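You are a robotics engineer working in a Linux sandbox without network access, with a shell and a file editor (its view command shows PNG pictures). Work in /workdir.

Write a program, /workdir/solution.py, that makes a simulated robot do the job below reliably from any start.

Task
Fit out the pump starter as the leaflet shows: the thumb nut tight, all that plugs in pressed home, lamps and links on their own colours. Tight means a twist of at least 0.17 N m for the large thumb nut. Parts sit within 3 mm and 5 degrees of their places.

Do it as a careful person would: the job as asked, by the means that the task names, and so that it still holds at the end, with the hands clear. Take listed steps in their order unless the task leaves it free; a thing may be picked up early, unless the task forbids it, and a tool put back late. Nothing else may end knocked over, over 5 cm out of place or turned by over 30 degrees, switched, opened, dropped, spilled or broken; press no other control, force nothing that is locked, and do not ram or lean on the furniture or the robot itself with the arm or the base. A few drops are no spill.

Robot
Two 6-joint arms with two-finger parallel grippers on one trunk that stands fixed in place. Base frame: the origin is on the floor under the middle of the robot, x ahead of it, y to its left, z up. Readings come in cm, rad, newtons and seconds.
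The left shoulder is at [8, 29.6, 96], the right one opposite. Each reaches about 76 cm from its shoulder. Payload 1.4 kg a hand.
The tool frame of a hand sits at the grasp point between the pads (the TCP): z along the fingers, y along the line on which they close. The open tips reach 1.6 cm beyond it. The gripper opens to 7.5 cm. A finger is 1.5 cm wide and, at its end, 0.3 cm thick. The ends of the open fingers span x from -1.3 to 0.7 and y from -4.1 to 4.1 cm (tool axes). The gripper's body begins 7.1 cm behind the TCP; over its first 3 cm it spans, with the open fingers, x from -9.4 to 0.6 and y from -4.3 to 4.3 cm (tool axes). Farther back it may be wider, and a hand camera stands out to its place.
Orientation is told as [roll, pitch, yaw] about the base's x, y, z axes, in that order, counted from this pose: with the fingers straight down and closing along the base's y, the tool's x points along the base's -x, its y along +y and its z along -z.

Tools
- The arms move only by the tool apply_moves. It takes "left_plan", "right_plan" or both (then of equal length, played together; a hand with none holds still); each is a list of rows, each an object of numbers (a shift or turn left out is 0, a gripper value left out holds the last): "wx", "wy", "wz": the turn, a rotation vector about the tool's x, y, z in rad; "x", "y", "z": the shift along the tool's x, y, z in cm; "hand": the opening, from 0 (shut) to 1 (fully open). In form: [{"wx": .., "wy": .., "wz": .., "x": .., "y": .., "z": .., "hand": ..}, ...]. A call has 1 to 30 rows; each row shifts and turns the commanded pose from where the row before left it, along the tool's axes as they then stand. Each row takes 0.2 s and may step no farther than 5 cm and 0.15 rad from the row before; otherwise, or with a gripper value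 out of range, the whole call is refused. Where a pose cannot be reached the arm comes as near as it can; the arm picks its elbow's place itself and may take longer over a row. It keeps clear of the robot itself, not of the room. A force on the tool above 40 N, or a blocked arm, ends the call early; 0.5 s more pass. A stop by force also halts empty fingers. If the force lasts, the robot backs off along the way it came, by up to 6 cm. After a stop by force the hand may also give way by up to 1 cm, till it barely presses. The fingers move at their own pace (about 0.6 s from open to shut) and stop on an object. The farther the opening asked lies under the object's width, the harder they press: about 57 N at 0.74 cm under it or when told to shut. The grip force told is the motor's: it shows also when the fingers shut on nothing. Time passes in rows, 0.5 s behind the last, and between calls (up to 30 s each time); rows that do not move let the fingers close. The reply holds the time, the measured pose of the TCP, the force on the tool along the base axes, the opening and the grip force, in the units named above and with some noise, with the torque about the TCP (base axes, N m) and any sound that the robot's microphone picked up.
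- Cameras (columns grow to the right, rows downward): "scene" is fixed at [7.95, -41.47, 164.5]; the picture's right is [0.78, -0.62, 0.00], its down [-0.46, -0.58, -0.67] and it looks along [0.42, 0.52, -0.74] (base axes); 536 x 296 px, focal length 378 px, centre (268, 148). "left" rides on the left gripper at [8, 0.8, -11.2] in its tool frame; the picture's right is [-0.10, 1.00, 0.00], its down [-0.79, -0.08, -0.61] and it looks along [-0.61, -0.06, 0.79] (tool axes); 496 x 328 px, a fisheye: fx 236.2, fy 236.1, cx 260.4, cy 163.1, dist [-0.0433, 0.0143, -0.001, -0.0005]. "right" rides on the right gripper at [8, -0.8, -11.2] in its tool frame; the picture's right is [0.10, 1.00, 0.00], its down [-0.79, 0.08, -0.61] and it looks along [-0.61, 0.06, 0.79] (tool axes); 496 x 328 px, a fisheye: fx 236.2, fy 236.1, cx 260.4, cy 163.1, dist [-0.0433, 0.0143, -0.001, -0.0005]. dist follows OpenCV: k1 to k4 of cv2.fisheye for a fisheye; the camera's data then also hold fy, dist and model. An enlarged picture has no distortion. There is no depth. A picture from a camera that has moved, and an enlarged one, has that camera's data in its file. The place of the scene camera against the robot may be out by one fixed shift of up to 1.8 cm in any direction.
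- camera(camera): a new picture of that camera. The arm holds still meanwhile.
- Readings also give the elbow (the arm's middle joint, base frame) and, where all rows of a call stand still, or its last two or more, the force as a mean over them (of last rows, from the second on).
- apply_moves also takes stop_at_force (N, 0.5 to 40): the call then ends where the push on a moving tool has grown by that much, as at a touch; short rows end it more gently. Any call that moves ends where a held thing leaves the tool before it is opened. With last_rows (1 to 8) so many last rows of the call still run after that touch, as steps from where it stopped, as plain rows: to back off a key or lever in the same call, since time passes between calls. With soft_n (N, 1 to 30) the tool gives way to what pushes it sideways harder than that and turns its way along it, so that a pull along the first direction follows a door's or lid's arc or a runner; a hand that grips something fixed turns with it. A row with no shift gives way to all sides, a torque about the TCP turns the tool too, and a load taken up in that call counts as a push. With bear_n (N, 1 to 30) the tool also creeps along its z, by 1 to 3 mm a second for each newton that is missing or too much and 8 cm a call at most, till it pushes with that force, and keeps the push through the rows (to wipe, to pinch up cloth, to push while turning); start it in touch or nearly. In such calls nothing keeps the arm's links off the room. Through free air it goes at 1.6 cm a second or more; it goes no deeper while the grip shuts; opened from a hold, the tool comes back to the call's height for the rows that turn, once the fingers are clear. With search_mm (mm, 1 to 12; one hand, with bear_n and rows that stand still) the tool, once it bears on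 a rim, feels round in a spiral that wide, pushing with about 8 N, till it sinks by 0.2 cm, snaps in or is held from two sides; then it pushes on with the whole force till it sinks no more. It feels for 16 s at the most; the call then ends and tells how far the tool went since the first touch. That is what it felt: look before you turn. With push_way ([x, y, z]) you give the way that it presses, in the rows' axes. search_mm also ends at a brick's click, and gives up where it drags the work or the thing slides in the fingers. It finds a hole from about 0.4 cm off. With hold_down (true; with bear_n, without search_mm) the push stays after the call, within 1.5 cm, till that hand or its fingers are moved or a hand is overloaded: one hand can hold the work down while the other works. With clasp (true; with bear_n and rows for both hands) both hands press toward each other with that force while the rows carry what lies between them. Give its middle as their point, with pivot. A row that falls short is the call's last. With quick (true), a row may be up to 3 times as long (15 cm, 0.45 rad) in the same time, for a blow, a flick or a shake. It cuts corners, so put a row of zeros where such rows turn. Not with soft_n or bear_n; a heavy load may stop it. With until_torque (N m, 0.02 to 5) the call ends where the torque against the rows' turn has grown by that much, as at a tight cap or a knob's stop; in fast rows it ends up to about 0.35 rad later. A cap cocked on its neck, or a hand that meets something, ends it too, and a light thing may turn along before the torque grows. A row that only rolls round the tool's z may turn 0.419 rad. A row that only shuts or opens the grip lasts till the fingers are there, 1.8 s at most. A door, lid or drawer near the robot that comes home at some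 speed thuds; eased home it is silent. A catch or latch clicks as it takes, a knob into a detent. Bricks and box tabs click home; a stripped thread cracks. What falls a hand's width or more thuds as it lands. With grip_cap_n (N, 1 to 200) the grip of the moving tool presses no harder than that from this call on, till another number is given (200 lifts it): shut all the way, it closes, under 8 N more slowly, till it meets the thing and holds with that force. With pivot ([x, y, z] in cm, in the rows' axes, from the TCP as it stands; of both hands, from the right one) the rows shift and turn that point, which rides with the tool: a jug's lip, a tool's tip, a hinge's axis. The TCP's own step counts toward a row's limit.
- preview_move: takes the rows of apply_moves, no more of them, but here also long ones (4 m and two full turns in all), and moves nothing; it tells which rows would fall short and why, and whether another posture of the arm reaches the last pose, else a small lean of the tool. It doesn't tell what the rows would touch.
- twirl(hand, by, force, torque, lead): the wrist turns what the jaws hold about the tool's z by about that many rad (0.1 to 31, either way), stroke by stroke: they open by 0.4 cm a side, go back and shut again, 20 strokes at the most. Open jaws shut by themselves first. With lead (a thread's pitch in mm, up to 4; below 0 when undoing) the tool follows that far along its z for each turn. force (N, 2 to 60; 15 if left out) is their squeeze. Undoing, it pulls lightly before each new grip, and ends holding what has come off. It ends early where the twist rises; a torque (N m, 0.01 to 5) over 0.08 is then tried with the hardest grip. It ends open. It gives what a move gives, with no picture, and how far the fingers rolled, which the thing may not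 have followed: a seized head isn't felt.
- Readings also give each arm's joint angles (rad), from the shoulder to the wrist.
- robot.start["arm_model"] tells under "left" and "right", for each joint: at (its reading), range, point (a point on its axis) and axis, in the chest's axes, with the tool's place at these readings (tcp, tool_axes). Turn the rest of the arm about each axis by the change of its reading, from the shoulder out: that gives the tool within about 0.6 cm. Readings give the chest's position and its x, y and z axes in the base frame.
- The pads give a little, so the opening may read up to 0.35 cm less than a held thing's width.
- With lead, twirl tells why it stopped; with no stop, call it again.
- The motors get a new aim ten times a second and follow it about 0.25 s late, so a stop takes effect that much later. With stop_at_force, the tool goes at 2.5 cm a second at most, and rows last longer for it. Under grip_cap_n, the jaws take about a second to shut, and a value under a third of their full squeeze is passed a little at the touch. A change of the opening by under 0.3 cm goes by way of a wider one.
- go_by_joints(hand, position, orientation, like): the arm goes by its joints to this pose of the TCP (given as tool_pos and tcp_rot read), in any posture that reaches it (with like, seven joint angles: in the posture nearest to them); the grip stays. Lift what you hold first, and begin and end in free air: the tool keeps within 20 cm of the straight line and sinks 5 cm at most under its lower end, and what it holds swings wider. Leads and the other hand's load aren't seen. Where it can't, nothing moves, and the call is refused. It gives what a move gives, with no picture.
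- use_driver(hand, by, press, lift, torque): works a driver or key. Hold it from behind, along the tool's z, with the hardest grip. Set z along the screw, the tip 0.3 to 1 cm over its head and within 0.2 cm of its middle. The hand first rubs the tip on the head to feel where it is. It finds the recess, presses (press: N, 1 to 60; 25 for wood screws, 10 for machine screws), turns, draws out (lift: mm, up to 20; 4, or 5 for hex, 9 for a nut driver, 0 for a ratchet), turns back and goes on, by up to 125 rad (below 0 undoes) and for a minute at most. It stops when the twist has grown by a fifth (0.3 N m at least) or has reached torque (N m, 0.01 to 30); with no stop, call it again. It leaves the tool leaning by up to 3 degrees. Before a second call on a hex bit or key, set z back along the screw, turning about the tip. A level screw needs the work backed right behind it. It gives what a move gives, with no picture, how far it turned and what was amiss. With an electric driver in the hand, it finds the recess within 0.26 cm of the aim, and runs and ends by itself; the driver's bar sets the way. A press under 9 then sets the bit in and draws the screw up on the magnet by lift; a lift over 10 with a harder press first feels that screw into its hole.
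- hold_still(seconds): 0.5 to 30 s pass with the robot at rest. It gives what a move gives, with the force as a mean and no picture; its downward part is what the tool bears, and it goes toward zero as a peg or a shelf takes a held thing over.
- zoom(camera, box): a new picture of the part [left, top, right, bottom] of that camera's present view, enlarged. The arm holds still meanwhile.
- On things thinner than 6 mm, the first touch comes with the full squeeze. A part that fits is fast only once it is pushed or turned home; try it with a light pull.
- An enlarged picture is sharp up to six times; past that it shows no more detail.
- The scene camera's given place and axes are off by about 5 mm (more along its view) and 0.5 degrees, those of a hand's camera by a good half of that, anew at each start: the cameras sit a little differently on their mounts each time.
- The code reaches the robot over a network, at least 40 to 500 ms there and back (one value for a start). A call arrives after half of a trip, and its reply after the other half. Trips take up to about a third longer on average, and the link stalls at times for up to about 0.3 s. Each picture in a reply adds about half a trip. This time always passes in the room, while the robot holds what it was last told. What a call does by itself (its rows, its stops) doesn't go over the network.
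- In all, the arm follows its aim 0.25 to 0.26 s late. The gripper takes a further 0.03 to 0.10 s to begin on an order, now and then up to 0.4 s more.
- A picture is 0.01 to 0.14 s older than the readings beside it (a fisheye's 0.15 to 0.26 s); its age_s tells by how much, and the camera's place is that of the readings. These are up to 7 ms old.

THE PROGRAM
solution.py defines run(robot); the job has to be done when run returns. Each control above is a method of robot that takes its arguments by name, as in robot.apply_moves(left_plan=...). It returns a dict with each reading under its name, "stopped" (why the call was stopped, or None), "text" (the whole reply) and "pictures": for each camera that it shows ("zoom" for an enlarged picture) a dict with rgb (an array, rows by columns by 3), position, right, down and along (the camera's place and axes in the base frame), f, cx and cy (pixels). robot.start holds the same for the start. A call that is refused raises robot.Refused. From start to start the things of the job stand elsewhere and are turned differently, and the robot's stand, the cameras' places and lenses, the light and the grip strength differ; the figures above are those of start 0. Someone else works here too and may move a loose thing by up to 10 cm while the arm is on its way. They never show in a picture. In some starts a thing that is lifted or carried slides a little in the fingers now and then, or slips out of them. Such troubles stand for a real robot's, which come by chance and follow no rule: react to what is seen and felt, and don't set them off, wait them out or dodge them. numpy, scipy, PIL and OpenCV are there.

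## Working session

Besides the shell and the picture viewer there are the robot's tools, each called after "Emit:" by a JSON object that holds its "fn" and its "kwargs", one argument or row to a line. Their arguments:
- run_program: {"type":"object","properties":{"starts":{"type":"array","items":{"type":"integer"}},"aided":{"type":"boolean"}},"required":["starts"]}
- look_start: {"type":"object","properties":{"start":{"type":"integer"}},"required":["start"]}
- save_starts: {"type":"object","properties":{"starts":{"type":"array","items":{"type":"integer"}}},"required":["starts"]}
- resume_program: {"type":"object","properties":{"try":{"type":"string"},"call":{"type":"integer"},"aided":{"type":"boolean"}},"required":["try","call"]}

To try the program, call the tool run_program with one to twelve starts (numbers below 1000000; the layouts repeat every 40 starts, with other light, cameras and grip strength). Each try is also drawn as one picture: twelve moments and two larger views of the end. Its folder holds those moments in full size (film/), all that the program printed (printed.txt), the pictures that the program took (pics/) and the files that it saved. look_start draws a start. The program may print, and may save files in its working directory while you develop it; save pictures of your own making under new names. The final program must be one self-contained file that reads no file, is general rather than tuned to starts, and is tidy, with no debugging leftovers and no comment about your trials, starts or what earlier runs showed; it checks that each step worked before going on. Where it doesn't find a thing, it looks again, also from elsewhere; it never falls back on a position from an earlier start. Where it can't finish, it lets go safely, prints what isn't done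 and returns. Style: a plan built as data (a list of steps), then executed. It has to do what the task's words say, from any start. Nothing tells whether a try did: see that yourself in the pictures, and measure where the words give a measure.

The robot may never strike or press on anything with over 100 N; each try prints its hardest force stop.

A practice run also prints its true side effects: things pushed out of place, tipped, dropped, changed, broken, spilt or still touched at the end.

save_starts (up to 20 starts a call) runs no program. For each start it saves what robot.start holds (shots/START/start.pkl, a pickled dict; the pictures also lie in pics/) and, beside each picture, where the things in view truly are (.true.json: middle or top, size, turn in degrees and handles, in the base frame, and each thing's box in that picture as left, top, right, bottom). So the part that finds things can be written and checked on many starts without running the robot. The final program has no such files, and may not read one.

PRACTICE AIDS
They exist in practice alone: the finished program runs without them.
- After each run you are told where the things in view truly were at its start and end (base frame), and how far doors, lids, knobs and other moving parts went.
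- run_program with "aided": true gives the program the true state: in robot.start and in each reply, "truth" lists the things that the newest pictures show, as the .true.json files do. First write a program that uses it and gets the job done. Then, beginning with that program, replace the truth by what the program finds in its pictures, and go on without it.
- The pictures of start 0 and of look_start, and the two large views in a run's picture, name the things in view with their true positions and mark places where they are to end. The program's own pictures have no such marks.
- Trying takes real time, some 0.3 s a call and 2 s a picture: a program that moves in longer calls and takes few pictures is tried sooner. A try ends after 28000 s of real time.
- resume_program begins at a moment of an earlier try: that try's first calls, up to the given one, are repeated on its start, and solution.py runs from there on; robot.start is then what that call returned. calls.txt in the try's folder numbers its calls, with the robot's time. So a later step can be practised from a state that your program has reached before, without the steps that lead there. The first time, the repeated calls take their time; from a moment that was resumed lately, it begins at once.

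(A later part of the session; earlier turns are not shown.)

```bash
cd /workdir && cat src/g_bench.py src/f_hand.py
```

```text
# ---------------------------------------------------------------- what is where

CELL = 0.2
GRID_ORIGIN = np.array([5.0, -60.0])
GRID_SHAPE = (500, 600)
GOOD_FIT = 0.5
SHAKY, STEADY = 8 * DEG, 18 * DEG
LOOKOUTS = [("left", 34, 20, 0), ("right", 34, -10, 0), ("left", 38, 26, 15), ("right", 40, -16, -5),
            ("left", 40, 12, -12), ("right", 38, -4, 15), ("left", 30, 16, 0), ("right", 30, -14, -15)]


def cells_of(points):
    cells = ((points[..., :2] - GRID_ORIGIN) / CELL + 0.5).astype(np.int32)
    return np.clip(cells[..., 0], 0, GRID_SHAPE[0] - 1), np.clip(cells[..., 1], 0, GRID_SHAPE[1] - 1)


def disc(radius):
    size = 2 * round(radius / CELL) + 1
    return cv2.getStructuringElement(cv2.MORPH_ELLIPSE, (size, size))


def opened(cells, radius):
    """The cells without their specks and slivers."""
    return cv2.morphologyEx(cells.astype(np.uint8), cv2.MORPH_OPEN, disc(radius))


def levelled(frame, like):
    """The frame set down the way that `like` rests, keeping its own place and heading."""
    change = frame[:3, :3] @ like[:3, :3].T
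    heading = math.atan2(change[1, 0] - change[0, 1], change[0, 0] + change[1, 1])
    return pose(turn([0, 0, heading]) @ like[:3, :3], np.r_[frame[:2, 3], like[2, 3]])


def points_of(body, frame):
    return carry(frame, np.concatenate([solid.points for solid in body.solids]))


def ball_of(body, frame, margin):
    """The middle of a body at this pose, and a radius that takes it in with a margin."""
    points = points_of(body, frame)
    middle = (points.min(0) + points.max(0)) / 2
    return middle, norm(points - middle, axis=1).max() + margin


def facing_ahead(thing, frame):
    """The rest looks the same both ways round; this is the turn that makes its pose face away from the robot."""
    return yaws(2)[int(thing.name == "strap rest" and frame[0, 0] < 0)]


def is_carried(thing):
    return thing.holder is not None and (isinstance(thing.holder, Hand) or is_carried(thing.holder))


class Bench:
    """The things on the table as last seen, and the ways of seeing them."""

    def __init__(self, robot):
        self.things = make_kit()
        self.board = self.things["board"]
        self.hands = {side: Hand(robot, side) for side in ("left", "right")}
        self.table_votes = np.full(GRID_SHAPE, -1, np.float32)
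        self.ground = np.zeros(GRID_SHAPE, np.float32)
        self.shunned = []

    @property
    def level(self):
        return self.board.local[2, 3]

    def riders(self, thing):
        return [other for other in self.things.values() if other.holder is thing]

    def assembly(self, thing):
        return joined(thing.body, *(moved(rider.body, rider.local) for rider in self.riders(thing)))

    def known(self, without=None):
        """The things whose places are known, less one of them and what lies on that."""
        return [thing for thing in self.things.values()
                if thing.pose is not None and (without is None or without not in (thing, thing.holder))]

    def terrain(self, *without, extra=()):
        standing = [thing for thing in self.known() if thing not in without and not is_carried(thing)]
        return Terrain(self.ground, standing + list(extra), self.shunned)

    def nearest_base(self, frame):
        """The board, block or rest that is nearest to being under this pose."""
        spot = np.r_[frame[:2, 3], self.level + 0.65]
        return min((thing for thing in self.known() if thing.is_base and not is_carried(thing)),
                   key=lambda base: base.body.solids[0].gap(carry(inv(base.pose), spot)))

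    def lodge(self, part, frame):
        """Notes that a part lies at this pose: flat on the table, or else on the nearest base."""
        flat = any(norm(frame[2, 2:] - raised(rest, self.level)[2, 2:]) < 0.05 for rest in resting_poses(part, SHAKY))
        frame = frame @ facing_ahead(part, frame)
        part.holder = None if flat else self.nearest_base(frame)
        part.local = frame if flat else inv(part.holder.pose) @ frame

    def lose(self, part):
        """Notes that a part may now lie anywhere, and any way up."""
        if not isinstance(part.holder, Hand) and part.pose is not None:
            part.last_rest = part.pose
        part.holder = part.local = None
        part.astray, part.set_down = True, spins(part.folds)

    def surroundings(self, hand, without):
        """Whatever else the hand's camera may see, with poses in the camera frame."""
        cam_room = inv(hand.camera)
        return [(thing.body, cam_room @ thing.pose) for thing in self.known(without)] + hand.gripper_view()

    def fit(self, hand, picture, thing, guess, shift, angle, strides=COARSE):
        """Fits a thing, with all that is on it, near a pose in the room; the doubts count along the room's axes."""
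        doubt = doubt_about(pose(guess[:3, :3].T), shift, angle)
        return fit_surely(picture, self.assembly(thing), inv(hand.camera) @ guess, doubt,
                          self.surroundings(hand, thing), strides)

    def accept(self, hand, thing, fit, like, expected=False):
        """Places a thing that rests like the given pose, and learns from it where the hand truly is."""
        seen = levelled(hand.camera @ fit.pose, like)
        change = difference(seen, like)
        expected = expected and norm(change[:2]) < 2.5 and abs(change[5]) < 6 * DEG
        shift, yaw = (5.0, 1.0) if not expected else (0.0, 0.0) if thing is self.board else (0.5, 3 * DEG)
        doubt = 4 * fit.doubt + doubt_about(pose(seen[:3, :3].T), [shift, shift, 0.03], [0.1 * DEG, 0.1 * DEG, yaw])
        lever = adjoint(hand.mount @ fit.pose)
        hand.errors.learn(hand.read, (like if expected else seen) @ inv(hand.mount @ fit.pose), lever @ doubt @ lever.T)
        if shift:
            thing.local = levelled(hand.camera @ fit.pose, like)

    def track(self, hand, picture, thing, shift=0.6, angle=2 * DEG):
        """Measures a thing that stands about where it was; tells whether it is there."""
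        for strides in (COARSE, (16, 12, 8) + COARSE):
            fit = self.fit(hand, picture, thing, thing.local, [shift, shift, 0.6 * shift], [angle, angle, 2 * angle], strides)
            LOG("track", hand.side, thing.name, round(fit.quality, 2), fit.count, difference(thing.local, hand.camera @ fit.pose))  # DEV
            SHOW([picture], self.assembly(thing), fit, self.surroundings(hand, thing), thing.name)  # DEV
            if fit.quality > GOOD_FIT and fit.count > 12:
                self.accept(hand, thing, fit, thing.local, True)
                return True
            shift *= 2
        return False

    def prominence(self, hand, picture, thing):
        """How many samples of a thing's edges should show in the picture; none if most of it is out of sight."""
        body, frame = self.assembly(thing), inv(hand.camera) @ thing.pose
        count = len(visible_edges(picture, body, frame, self.surroundings(hand, thing)).points)
        whole = len(body_edges(body, inv(frame)[:3, 3], 7.0 / picture.f).points)
        return count if count > 20 and count > min(0.6 * whole, 0.15 * whole + 90) else 0

    def review(self, hand, picture):
        """Measures again all that should show in the picture, and looks for what is not where it was."""
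        placed = [thing for thing in self.things.values() if thing.holder is None and thing.local is not None]
        for count, thing in sorted(((self.prominence(hand, picture, t), t) for t in placed), key=lambda item: -item[0]):
            if count and not self.track(hand, picture, thing) and thing is not self.board:
                thing.local = None
        for thing in self.missing():
            (self.search_astray if thing.astray else self.search)(hand, picture, thing)

    def missing(self):
        return [thing for thing in self.things.values() if thing.holder is None and thing.local is None]

    def search(self, hand, picture, thing):
        """Looks for an upright thing anywhere on the table in one picture; tells whether it was found."""
        body = self.assembly(thing)
        hidden = covered(picture, self.surroundings(hand, thing), 0.15)
        rests = yaws(1 if thing.is_round else int(18 + 3.5 * radius_of(body)))
        unsure = not hand.errors.sightings
        levels = [self.level] if self.board.local is not None else hand.arm.base[2] - np.arange(13, 32, 6)
        guesses = [guess for level in levels
                   for guess in search_ground(picture, hand.camera, body, rests, lambda _: level, hidden, hidden)]
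        guesses = distinct(sorted(guesses, key=lambda guess: -guess.score), 4,
                           lambda one, other: near(one.pose, other.pose, 1.5, 0.5))
        shift, angle = (2.5, 5 * DEG) if unsure else ([1, 1, 0.3], np.array([0.7, 0.7, 8]) * DEG)
        fits = [(self.fit(hand, picture, thing, guess, shift, angle, (4, 3, 2, 2, 1, 1)), score, guess)
                for score, guess in guesses]
        LOG("search", hand.side, thing.name, [(round(float(s), 2), round(float(f.quality), 2), f.count, g[:3, 3].round(1).tolist()) for f, s, g in fits])  # DEV
        fits = [entry for entry in fits if entry[0].quality > GOOD_FIT and entry[0].count > 8]
        if not fits:
            return False
        fit, _, guess = max(fits, key=lambda entry: entry[0].quality + entry[1])
        fit, guess = fit._replace(pose=fit.pose @ facing_ahead(thing, guess)), guess @ facing_ahead(thing, guess)
        SHOW([picture], body, fit, self.surroundings(hand, thing), thing.name)  # DEV
        if self.board.local is None:
            seen = hand.pose @ hand.mount @ fit.pose
            tilt = turn_vector(levelled(seen, guess)[:3, :3] @ seen[:3, :3].T)
            seen = offset_by(hand.pose, np.r_[0, 0, 0, tilt]) @ hand.mount @ fit.pose
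            guess = raised(guess, seen[2, 3] - guess[2, 3])
            thing.local = levelled(seen, guess)
        if thing is self.board and unsure:
            lever = adjoint(hand.mount @ fit.pose)
            hand.errors.learn(hand.read, thing.local @ inv(hand.mount @ fit.pose), 4 * lever @ fit.doubt @ lever.T)
        else:
            self.accept(hand, thing, fit, guess)
        return True

    def likely_poses(self, hand, picture, part):
        """The poses within reach, best first, in which the part seems to lie on the table or on other things."""
        others, tops = self.surroundings(hand, part), self.terrain(part).layers[..., 1]
        alike = [(Body([solid for solid in body.solids if solid.colour in colours_of(part.body)]), frame)
                 for body, frame in others]
        rests = lying_poses(part, SHAKY, int(12 + 4 * radius_of(part.body)))
        found = search_ground(picture, hand.camera, part.body, rests, lambda places: tops[cells_of(places)],
                              covered(picture, alike + hand.gripper_view(), 0.15), covered(picture, others, 0.15))
        shoulders = np.array([other.arm.base for other in self.hands.values()])
        return [frame for _, frame in sorted(found, key=lambda guess: -guess.score)
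                if frame[2, 3] < self.level + 9 and norm(frame[:3, 3] - shoulders, axis=1).min() < 80]

    def identify(self, hand, part, guess):
        """Takes a close-up of a guessed pose; returns the quality and pose of the posture that fits best there."""
        middle, radius = ball_of(part.body, guess, 2.5)
        picture = hand.look_at(middle, radius)

        def tried(frame):
            fit = self.fit(hand, picture, part, frame, 0.5, 10 * DEG)
            seen = hand.camera @ fit.pose
            LOG("astray", part.name, frame is guess, round(fit.quality, 2), fit.count, frame[:3, 3].round(1), frame[2, :3].round(1), difference(frame, seen))  # DEV
            SHOW([picture], self.assembly(part), fit, self.surroundings(hand, part), f"astray{len(LINES)}")  # DEV
            rests = near(seen, levelled(seen, frame), 0.7, 12 * DEG)
            return Guess(fit.quality * (fit.count > 17), levelled(seen, frame) if rests else seen)

        best = tried(guess)
        if best.score < 0.8:
            close = [frame for frame in self.likely_poses(hand, picture, part) if norm(frame[:3, 3] - middle) < radius]
            rivals = distinct(close, 8, lambda one, other: same_posture(part, one, other))
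            rival = max(map(tried, rivals), key=lambda found: found.score, default=best)
            best = rival if rival.score > best.score + 0.06 else best
        return best

    def recheck(self, hand, part):
        """Makes sure of the place and posture of a part that may have toppled; tells whether it is there."""
        found = self.identify(hand, part, part.pose)
        if found.score > GOOD_FIT:
            self.lodge(part, found.pose)
        return found.score > GOOD_FIT

    def search_astray(self, hand, picture, part):
        """Looks for a part in any posture, with a close-up of each likely place."""
        guesses = distinct(self.likely_poses(hand, picture, part), 3, lambda one, other: near(one, other, 3.5, 4))
        guesses += [guess for guess in (part.last_rest, self.board.pose @ part.seat) if guess is not None]
        best = Guess(0.6, None)
        for guess in guesses:
            if best.score < 0.8 and picture.shows(picture.pixels(carry(inv(hand.camera), guess[:3, 3]))):
                best = max(best, self.identify(hand, part, guess), key=lambda found: found.score)
        if best.pose is not None:
            self.lodge(part, best.pose)

    def balance(self, hand, picture):
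        """Sets the hand's colour gains by the table, which fills most of the upper part of a lookout's picture."""
        rgb = picture.smooth[:picture.size[1] // 2:3, ::3].reshape(-1, 3)
        features = colour_features(rgb) * [1, 1, 0.25]
        middle = np.median(features, 0)
        for _ in range(4):
            alike = norm(features - middle, axis=1) < 0.08
            middle = np.median(features[alike], 0) if alike.any() else middle
        hand.gain = TABLE_RGB / np.median(rgb[alike] if alike.any() else rgb, 0)
        picture.set_gain(hand.gain)

    def map_table(self, hand, picture):
        """Notes which cells show as table top or as known things, and which as something else."""
        grid = np.stack(np.meshgrid(*map(np.arange, GRID_SHAPE), indexing="ij"), -1) * CELL + GRID_ORIGIN
        pixels = picture.pixels(carry(inv(hand.camera), np.dstack([grid, np.full(GRID_SHAPE, self.level)])))
        things = [(thing.body, inv(hand.camera) @ thing.pose) for thing in self.known()]
        votes = sample(np.maximum(picture.material(TABLE, 2.0), covered(picture, things, 0.2)), pixels)
        self.table_votes = np.maximum(self.table_votes, np.where(picture.shows(pixels), votes, -1))
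        self.ground = self.level + self.strange_heights()

    def table_area(self):
        """The cells inside the outline of all that was seen as table top."""
        bare = opened(self.table_votes > 0.5, 1.0)
        outline = max(cv2.findContours(bare, cv2.RETR_EXTERNAL, cv2.CHAIN_APPROX_SIMPLE)[0], key=cv2.contourArea)
        return cv2.fillConvexPoly(np.zeros_like(bare), cv2.convexHull(outline), 1)

    def strange_heights(self):
        """How high unknown things may stand: as heaps on the table, as walls past its far and side edges."""
        strange, table = (self.table_votes >= 0) & (self.table_votes < 0.5), self.table_area()
        heaps = 2 * CELL * cv2.distanceTransform(opened(strange & (table > 0), 2.0), cv2.DIST_L2, 3)
        open_side = np.maximum.accumulate(cv2.dilate(table, disc(1.0))[::-1])[::-1]
        return np.maximum(np.minimum(heaps, 20), 80 * opened(strange & (open_side == 0), 1.5))

    def take_stock(self, hand):
        """From a lookout: measures the board and whatever else is in view."""
        picture = hand.look(np.array([0, -0.18, 1.0]), 120)
        if not hand.errors.sightings:
            self.balance(hand, picture)
            if not self.search(hand, picture, self.board):
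                return
        self.review(hand, picture)
        self.map_table(hand, picture)


# ---------------------------------------------------------------- one hand: moves and pictures

FULL_OPENING = 7.5
STEADY_REACH = 3.0
ROW_KEYS = ("x", "y", "z", "wx", "wy", "wz")


def row_of(six):
    return dict(zip(ROW_KEYS, map(float, six)))


class Hand:
    """Moves one tool by true poses, and takes pictures with its camera."""

    def __init__(self, robot, side):
        self.robot, self.side = robot, side
        self.arm = Arm(robot.start, side)
        self.errors = PoseErrors(self.arm)
        self.lens, self.snaps = robot.start["pictures"][side], 0
        self.note(robot.start)
        self.mount = self.told_mount = inv(self.read) @ camera_pose(self.lens)
        self.aim, self.gain = self.read, np.ones(3)
        self.parked = self.still = False

    def note(self, reply):
        self.reply = reply
        self.snaps += "snap" in reply["text"]
        self.read, self.width = read_pose(reply, self.side), reply[self.side + "_width"]

    @property
    def pose(self):
        return self.errors.true(self.read)

    @property
    def camera(self):
        return self.pose @ self.mount

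    @property  # DEV
    def force(self):  # DEV
        return np.array(self.reply.get(self.side + "_mean force", self.reply[self.side + "_force"]))  # DEV

    def reading_for(self, target):
        return self.errors.reads(target[None])[0]

    def play(self, rows, **options):
        """Plays rows, 30 to a call; returns why it was stopped, if it was."""
        self.parked = self.still = False
        if self.arm.slack(self.read[None])[0][0] < STEADY_REACH:
            rows = rows + [{}] * 3
        for first in range(0, len(rows), 30):
            self.note(self.robot.apply_moves(**{self.side + "_plan": rows[first:first + 30]}, **options))
            if self.reply["stopped"]:
                self.aim = self.read
                return self.reply["stopped"]
            for row in rows[first:first + 30]:
                self.aim = self.aim @ nudge([row.get(key, 0.0) for key in ROW_KEYS])
        return None

    def aim_at(self, aims, **options):
        aims = self.arm.drawn_in(np.array(aims))
        aims = [step for pair in zip([self.aim, *aims], aims) for step in between(*pair, 4.0, 0.14)]
        return self.play([row_of(six_of(inv(pair[0]) @ pair[1])) for pair in zip([self.aim, *aims], aims)], **options)

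    def shift(self, six, step=1.0, **options):
        """Moves the aim by a shift and a rotation vector, both along the room's axes."""
        return self.aim_at(between(self.aim, offset_by(self.aim, six), step, 0.12), **options)

    def move(self, target, step=1.0, **options):
        return self.shift(difference(self.read, self.reading_for(target)), step, **options)

    def rise(self, height):
        self.shift(np.r_[0, 0, height, 0, 0, 0], 0.6)

    def follow(self, route):
        """Passes through the poses, resting a moment at each so as not to cut the corners."""
        tools = [tool for pair in zip([self.pose, *route], route) for tool in between(*pair, 2.5, 0.12) + [pair[1]]]
        lead = difference(self.read, self.aim)
        return self.aim_at(offset_by(self.errors.reads(np.array(tools)), np.linspace(lead, 0 * lead, len(tools))))

    def settle(self, target, sideways=0.05, height=0.12, angle=0.6 * DEG, tries=12):
        """Creeps up on the target against the joints' friction; tells whether it got within the bounds."""
        goal, start, asked = self.reading_for(target), self.read, np.zeros(6)
        for _ in range(tries):
            error = difference(self.read, goal)
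            if norm(error[:2]) < sideways and abs(error[2]) < height and norm(error[3:]) < angle:
                return True
            if norm((asked - difference(start, self.read))[:3]) > 2.0:
                break
            step = error * (0.5 + 0.4 * min(1.0, norm(error[:3])))
            asked += step
            if self.shift(step):
                break
        return False

    def shoulder_way(self):
        """Where the tool goes for each cm that the shoulder alone lowers it."""
        way = self.arm.jacobians(self.read[None])[0][0, :3, 1]
        return way / -way[2]

    def swing(self, rise, step):
        """Rises or sinks by the shoulder alone, the other joints staying stuck, till it is there or is held up."""
        start, way = self.read[:3, 3], self.shoulder_way()
        for _ in range(8):
            gone = self.read[:3, 3] - start
            if gone[2] / rise >= 1 or rise < 0 and (gone + gone[2] * way)[:2] @ unit(start - self.arm.base)[:2] > 0.12:
                break
            self.aim_at([self.arm.bent(self.aim, np.array([0, -math.copysign(step, rise), 0, 0, 0, 0]))])

    def bear(self, base, point, force, torque=(0, 0, 0)):
        """Aims so far beyond `base`, an aim that exerts nothing, that the tool pushes with this force."""
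        aim = self.arm.bent(base, self.arm.give(self.read, point, force, torque))
        return self.aim_at(between(self.aim, aim, 1.2, 0.05))

    def ease(self, lead):
        """Stops pushing where the tool now is."""
        self.bear(offset_by(self.read, lead), self.read[:3, 3], 0 * UP)

    def wring(self, tools, lead, force):
        """Leads the tool through these poses, bearing down; returns the torque about the vertical at the end."""
        bases = offset_by(self.errors.reads(np.array(tools)), np.tile(lead, (len(tools), 1)))
        self.aim_at([self.arm.bent(base, self.arm.give(base, base[:3, 3], -force * UP)) for base in bases])
        return self.reply[self.side + "_torque"][2]

    def rest(self):
        """Waits till the arm has stopped swinging."""
        for _ in range(0 if self.still else 5):
            before = self.read
            self.note(self.robot.hold_still(seconds=0.5))
            self.still = norm(difference(before, self.read)[:3]) < 0.08
            if self.still:
                break

    def open_to(self, width, squeeze=200):
        self.play([{"hand": float(np.clip(width / FULL_OPENING, 0, 1))}], grip_cap_n=squeeze)

    def look(self, point, half):
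        """An enlarged picture about a point of the camera frame, `half` pixels of the lens to each side."""
        lens, sideways = self.lens, max(norm(point[:2]), 1e-6)
        angle = math.atan2(sideways, point[2])
        bent = angle * (1 + sum(k * angle ** (2 * n + 2) for n, k in enumerate(lens["dist"])))
        middle = np.array([lens["cx"], lens["cy"]]) + lens["f"] * bent * np.asarray(point[:2]) / sideways
        middle = np.clip(middle, half, np.array(lens["rgb"].shape[1::-1]) - half)
        box = [int(value) for value in np.r_[middle - half, middle + half]]
        self.rest()
        return Picture(self.robot.zoom(camera=self.side, box=box)["pictures"]["zoom"], self.gain)

    def look_at(self, place, radius):
        """A picture that takes in a ball of this radius about a place in the room."""
        point = carry(inv(self.camera), place)
        return self.look(point, np.clip(self.lens["f"] * math.atan2(radius, norm(point)), 45, 160))

    def look_round(self, thing, margin):
        return self.look_at(*ball_of(thing.body, thing.pose, margin))

    def gripper_view(self):
        """The gripper's bodies with their poses in the camera frame."""
        return [(fingers_at(self.width), inv(self.mount)), (PALM, inv(self.mount))]

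    def find_mount(self):
        """Measures from the fingertips how the camera really sits on the gripper."""
        doubt = doubt_about(self.mount, 0.3, 0.3 * DEG)
        for width, half in ((FULL_OPENING, 85), (3.0, 48)):
            self.open_to(width)
            picture = self.look(carry(inv(self.mount), (0, 0, 0.3)), half)
            fit = fit_pose(picture, fingers_at(self.width), inv(self.mount), doubt, strides=(8, 6, 4, 2, 1, 1))
            LOG("mount", self.side, round(fit.quality, 2), fit.count, six_of(inv(self.told_mount) @ inv(fit.pose)))  # DEV
            if fit.quality > 0.45:
                self.mount, doubt = inv(fit.pose), 4 * fit.doubt + doubt_about(np.eye(4), 0.02, 0.03 * DEG)
        self.open_to(FULL_OPENING)
```

```bash
cd /workdir && cat x0.py x1.py x2.py devpre.py t2.py rl.py L build.py; ls; ls runs | tail -20
```

```text
run=dev_run(run)
def body(r):
    seed=int(abs(r.start['left_tool_pos'][0]*1000+r.start['right_tool_pos'][1]*77))
    rng=np.random.default_rng(seed); f=Fitter(r); f.survey(least=4)
    follow=Hand.follow; armed=[False]
    def slipping(hand,route):
        if armed[0] and f.riders(hand):
            armed[0]=False
            tools=[t for pair in zip([hand.pose,*route],route) for t in between(*pair,1.0,0.12)]
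            k=int(rng.uniform(0,1)*len(tools)); follow(hand,[t for t in tools[:k+1][::3]]+[tools[k]])
            LOG('DROP',f.riders(hand)[0].name,f.riders(hand)[0].pose[:3,3].round(1))
            hand.open_to(hand.width+1.5); hand.rest(); hand.open_to(0); return 'slipped'
        return follow(hand,route)
    Hand.follow=slipping
    groups=[[0,1],[4,5],[6,7],[8,9,10],[11,12,13]]
    for g in rng.permutation(5)[:4]:
        step=PLAN[rng.choice(groups[g])]; armed[0]=True
        try: f.carry_out(step); print(step.part,'ok')
        except Trouble as t: print(step.part,'FAILED'); f.things[step.part].holder=f.things[step.part].local=None; f.things.pop(step.part)
        CHECK(f,'done')
    for h in f.hands.values(): f.park(h)
run=dev_run(body)
del PLAN[5:]
run=dev_run(run)
import pickle, time, traceback
np.set_printoptions(suppress=True,precision=3,linewidth=200)
class Log:
    me=None
    def __init__(s,robot):
        Log.me=s; s.r=robot; s.start=robot.start; s.Refused=robot.Refused; s.log=[('start',{},s.slim(robot.start))]; s.t0=time.time(); s.shown=0; s.pics=0
    def slim(s,r):
        d={k:v for k,v in r.items() if k not in('pictures',)}
        d['pictures']={c:{k:v for k,v in p.items() if k!='rgb'} for c,p in r.get('pictures',{}).items()}
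        return d
    def __getattr__(s,n):
        def f(**k):
            if s.log[-1][0]=='zoom': SNAPS[len(s.log)-1]=snap(Fitter.me)
            r=getattr(s.r,n)(**k); s.log.append((n,k,s.slim(r)))
            if r.get('stopped'): LOG('STOPPED',r['stopped'])
            extra=[l for l in r['text'].split('\n') if n!='zoom' and not l.startswith(('head pan','clock','left_','right_','chest','left joints','right joints','stops so far'))]
            if extra: LOG('SAID',extra)
            return r
        return f
    def save(s): pickle.dump(s.log,open('log.pkl','wb')); pickle.dump(COLOURS,open('colours.pkl','wb')); pickle.dump(SNAPS,open('snaps.pkl','wb'))
LINES=[]
def LOG(*a):
    m=Log.me
    line=(f'[{len(m.log)-1+BASE} {time.time()-m.t0:.0f}s] ' if m else '')+' '.join(str(round(float(x),3)) if isinstance(x,(float,np.floating)) else str(x) for x in a)
    LINES.append(line)
    if ECHO: print(line)
ECHO=False
def overlay(pc,items,others=(),scale=1):
    im=cv2.resize(pc.rgb,None,fx=scale,fy=scale,interpolation=cv2.INTER_CUBIC)
    for body,T in items:
        e=visible_edges(pc,body,T,others,6.)
        if not len(e.points): continue
        _,px,n=project_edges(pc,e,T); d,w=find_edges(pc,px,n,e.colours,1)
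        for p,dd,ww in zip(px,d,w):
            cv2.circle(im,tuple(np.round(((p+.5)*scale-.5)*8).astype(int)),6,(0,255,0) if abs(dd)<1.8 and ww>.12 else (255,0,255),-1,cv2.LINE_AA,3)
    return im
SHOWING=True; COLOURS=[]
def SHOW(pictures,body,fit,others,name):
    m=Log.me
    if m and SHOWING:
        m.shown+=1
        if fit.quality>.68:
            pc=pictures[0]; u=np.stack(np.meshgrid(np.arange(2,pc.size[0],4),np.arange(2,pc.size[1],4)),-1); sh=u.shape[:2]; u=u.reshape(-1,2)
            rays=unit(np.c_[(u-pc.centre)/pc.f,np.ones(len(u))]); dep,lab=first_hits([(body,fit.pose)],np.zeros(3),rays)
            lab[first_hits(others,np.zeros(3),rays,.4)[0]<dep-.5]=-1
            L=lab.reshape(sh).astype(np.float32); k=np.ones((3,3)); ok=((cv2.erode(L,k)==L)&(cv2.dilate(L,k)==L)).ravel()&(lab>=0)
            idx=pc.index[u[:,1],u[:,0]]
            for c in np.unique(lab[ok]): COLOURS.append((name,int(c),np.random.permutation(idx[ok&(lab==c)])[:150].astype(np.int32)))
        cv2.imwrite(f'fit_{len(m.log)-1+BASE:04d}_{name.replace(" ","_")}.jpg',overlay(pictures[0],[(body,fit.pose)],others)[...,::-1],[1,88])
BASE=0
def CHECK(f,tag):
    m=Log.me
    if not m: return
    n=len(m.log)-1+BASE
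    def hn(h): return None if h is None else h.side if isinstance(h,Hand) else h.name
    st={'start':getattr(f,'start0',m.start),'things':{k:(hn(t.holder),t.local,getattr(t,'doubt',None),getattr(t,'home',False),{a:getattr(t,a,None) for a in('astray','held_width','last_rest','snapped','origin','seat')}) for k,t in f.things.items()},'votes':f.table_votes.astype(np.float16),
        'hands':{s:{k:v for k,v in h.__dict__.items() if k not in('robot','arm','errors','lens','reply')}|{'sightings':h.errors.sightings,'reply':m.slim(h.reply)} for s,h in f.hands.items()}}
    pickle.dump(st,open(f'state_{n:04d}.pkl','wb')); LOG('CHECK',tag,n)
    open('lines.txt','w').write('\n'.join(LINES)+'\n')
    if tag in('done','trouble'): m.save()
def restore(r,path):
    global BASE
    st=pickle.load(open(path,'rb')); BASE=int(path[-8:-4]); r.start=st['start']; f=Fitter(r); f.start0=st['start']
    for k,(h,l,*more) in st['things'].items():
        f.things[k].doubt,f.things[k].home=more[:2]; f.things[k].__dict__.update(*more[2:])
        if f.things[k].astray: f.things[k].set_down=spins(f.things[k].folds)
        if h=='board' and f.things[k].home: l=f.things[k].seat
        f.things[k].holder=None if h is None else f.hands.get(h) or f.things[h]; f.things[k].local=l
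    f.table_votes=st['votes'].astype(np.float32); f.ground=f.level+f.strange_heights()
    for s,d in st['hands'].items():
        h=f.hands[s]; si=d.pop('sightings'); h.__dict__.update(d)
        if si:
            h.errors.sightings=si[:-1]; rd,e,db=si[-1]; true=offset_by(rd,e); lv=inv(adjoint(pose(true[:3,:3])))
            h.errors.learn(rd.copy(),true,lv@(db-PoseErrors.NOISE)@lv.T)
    return f
def dev_run(body):
    def run(robot):
        r=Log(robot)
        try: body(r)
        except Exception: LOG(traceback.format_exc()); print(traceback.format_exc().strip().split("\n")[-1][-100:])
        finally:
            r.save(); open('lines.txt','w').write('\n'.join(LINES)+'\n')
    return run
SNAPS={}
def snap(f):
    def hn(h): return None if h is None else h.side if isinstance(h,Hand) else h.name
    return {'things':{k:(hn(t.holder),t.local,getattr(t,'doubt',None),getattr(t,'home',False)) for k,t in f.things.items()},
            'hands':{s:dict(pose=h.pose,mount=h.mount,width=h.width,gain=h.gain,side=s) for s,h in f.hands.items()}}
_init=Fitter.__init__
def _hook(s,r): Fitter.me=s; _init(s,r)
Fitter.__init__=_hook
from rl import *
import re
def cases(run,starts,pat):
    for s in starts:
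        for l in open(f'runs/{run:03d}_start{s}/lines.txt'):
            m=re.match(r'\[(\d+) \d+s\] '+pat,l)
            if m: yield s,int(m[1]),l
def pic_at(run,s,n,h):
    z,log=zooms(run,s); d=dict(log[n][2]['pictures']['zoom']); d['rgb']=np.ascontiguousarray(cv2.imread(z[n])[...,::-1]); return Picture(d,h.gain)
def crop(pc,im,T,body,size=220,m=1.0):
    px=pc.pixels(carry(T,np.concatenate([s.points for s in body.solids]))); c=(px.min(0)+px.max(0))/2; r=np.ptp(px,axis=0).max()/2*1.25*m
    return cv2.warpAffine(im,np.array([[size/2/r,0,size/2-c[0]*size/2/r],[0,size/2/r,size/2-c[1]*size/2/r]]),(size,size),flags=cv2.INTER_CUBIC)
def sheet(ims,cols,path='v/a.png'):
    ims=ims+[0*ims[0]]*(-len(ims)%cols); cv2.imwrite(path,np.vstack([np.hstack(ims[k:k+cols]) for k in range(0,len(ims),cols)])[...,::-1])
if __name__=='__main__':
  ims=[]
  for name in ('start','run'):
    for s,n,l in cases(20,(40,41,42,43,45,46,48),f'confirm {name} cap'):
        f=state(20,s,n); h=f.hands['left']; p=f.things[name+' capacitor']; pc=pic_at(20,s,n,h); T=inv(h.camera)@p.pose
        ims.append(crop(pc,overlay(pc,[(p.body,T)],f.surroundings(h,p)) if s in(45,43) else pc.rgb,T,p.body,300)); print(s,l.strip()[:90])
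  sheet(ims,4)

class HS:
    def __init__(s,d): s.__dict__.update(d); s.camera=s.pose@s.mount
    gripper_view=Hand.gripper_view
_cache={}
def scene(run,s,n):
    """(fitter-like, hand, picture) as they stood after picture n was used"""
    if (run,s) not in _cache: _cache[run,s]=(pickle.load(open(f'runs/{run:03d}_start{s}/snaps.pkl','rb')),*zooms(run,s))
    S,z,log=_cache[run,s]; k=n
    while k not in S: k+=1
    st=S[k]; f=Fitter.__new__(Fitter); f.things=make_kit(); f.board=f.things['board']; f.hands={k:HS(d) for k,d in st['hands'].items()}
    for k,(h,l,db,home) in st['things'].items():
        t=f.things[k]; t.holder=None if h is None else f.hands.get(h) or f.things[h]; t.local=l; t.doubt=db; t.home=home
    h=f.hands[log[n][1]['camera']]; d=dict(log[n][2]['pictures']['zoom']); d['rgb']=np.ascontiguousarray(cv2.imread(z[n])[...,::-1])
    return f,h,Picture(d,h.gain)
from V import *
def zooms(run,start):
    """call number -> picture data"""
    d=f'runs/{run:03d}_start{start}'; log=pickle.load(open(d+'/log.pkl','rb'))
    calls=[k for k,l in enumerate(log) if l[0]=='zoom']; files=sorted(glob.glob(d+'/pics/*_zoom.png'),key=lambda f:int(f.split('/')[-1].split('_')[0]))
    return dict(zip(calls,files)),log
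class Fake: Refused=KeyError
def state(run,start,n):
    import glob
    p=f'runs/{run:03d}_start{start}/state_{n:04d}.pkl'; r=Fake(); st=pickle.load(open(p,'rb'))
    f=restore(r,p); return f
#!/bin/bash
# L run start [grep pattern]
grep -vE "head pan|^ |^Trace|^$|SAID ..stops so far: [0-9]+..$" runs/$(printf %03d $1)_start$2/lines.txt | grep -E "${3:-.}" | sed -E 's/ +/ /g; s/\[ /[/g; s/ \]/]/g; s/ [0-9]+s\]/]/; s/([^0-9])0\./\1\./g; s/np.float64//g' | cut -c1-${W:-190}
import sys,glob,re
src=''.join(open(f).read() for f in sorted(glob.glob('/workdir/src/[a-y]_*.py')))
if len(sys.argv)>1:
    src+='\n\n'+open('/workdir/devpre.py').read()+'\n'+''.join(open(f).read() for f in sys.argv[1:])
else:
    src=''.join(l for l in src.splitlines(True) if not l.rstrip().endswith('# DEV'))
compile(src,'s','exec');open('/workdir/solution.py','w').write(src)
L
V.py
board_poses.pkl
build.py
bundle.pkl
bundle.py
colfit.py
devlib.py
devpre.py
dims.json
dv.py
e1.py
e2.py
e3.py
e4.py
e5.py
e6.py
ed.py
err.pkl
fingfit.py
kin.py
models.py
mont.py
o1.txt
o2.txt
old
p0.txt
p1.txt
pics
plot.py
replay.py
resnap.py
rl.py
runs
shots
solution.py
src
src_020
src_022
src_023
src_025
start0
t1.py
t10.py
t11.py
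t12.py
t13.py
t14.py
t15.py
t16.py
t17.py
t18.py
t19.py
t2.py
t20.py
t21.py
t22.py
t23.py
t24.py
t3.py
t4.py
t5.py
t6.py
t7.py
t8.py
t9.py
t_arm.py
t_block.py
t_err.py
t_find.py
t_log.py
t_mem.py
t_off.py
t_plan.py
t_plan2.py
t_plan3.py
t_plan4.py
t_plan5.py
t_stiff.py
t_stiff2.py
t_strap.py
t_tab.py
v
x0.py
x1.py
x2.py
x3.py
023_start52
023_start80
023_start82
023_start85
024_start100
024_start104
024_start114
024_start87
024_start88
024_start89
024_start91
024_start97
025_start122
025_start124
025_start137
025_start139
025_start142
025_start149
025_start150
025_start153
```

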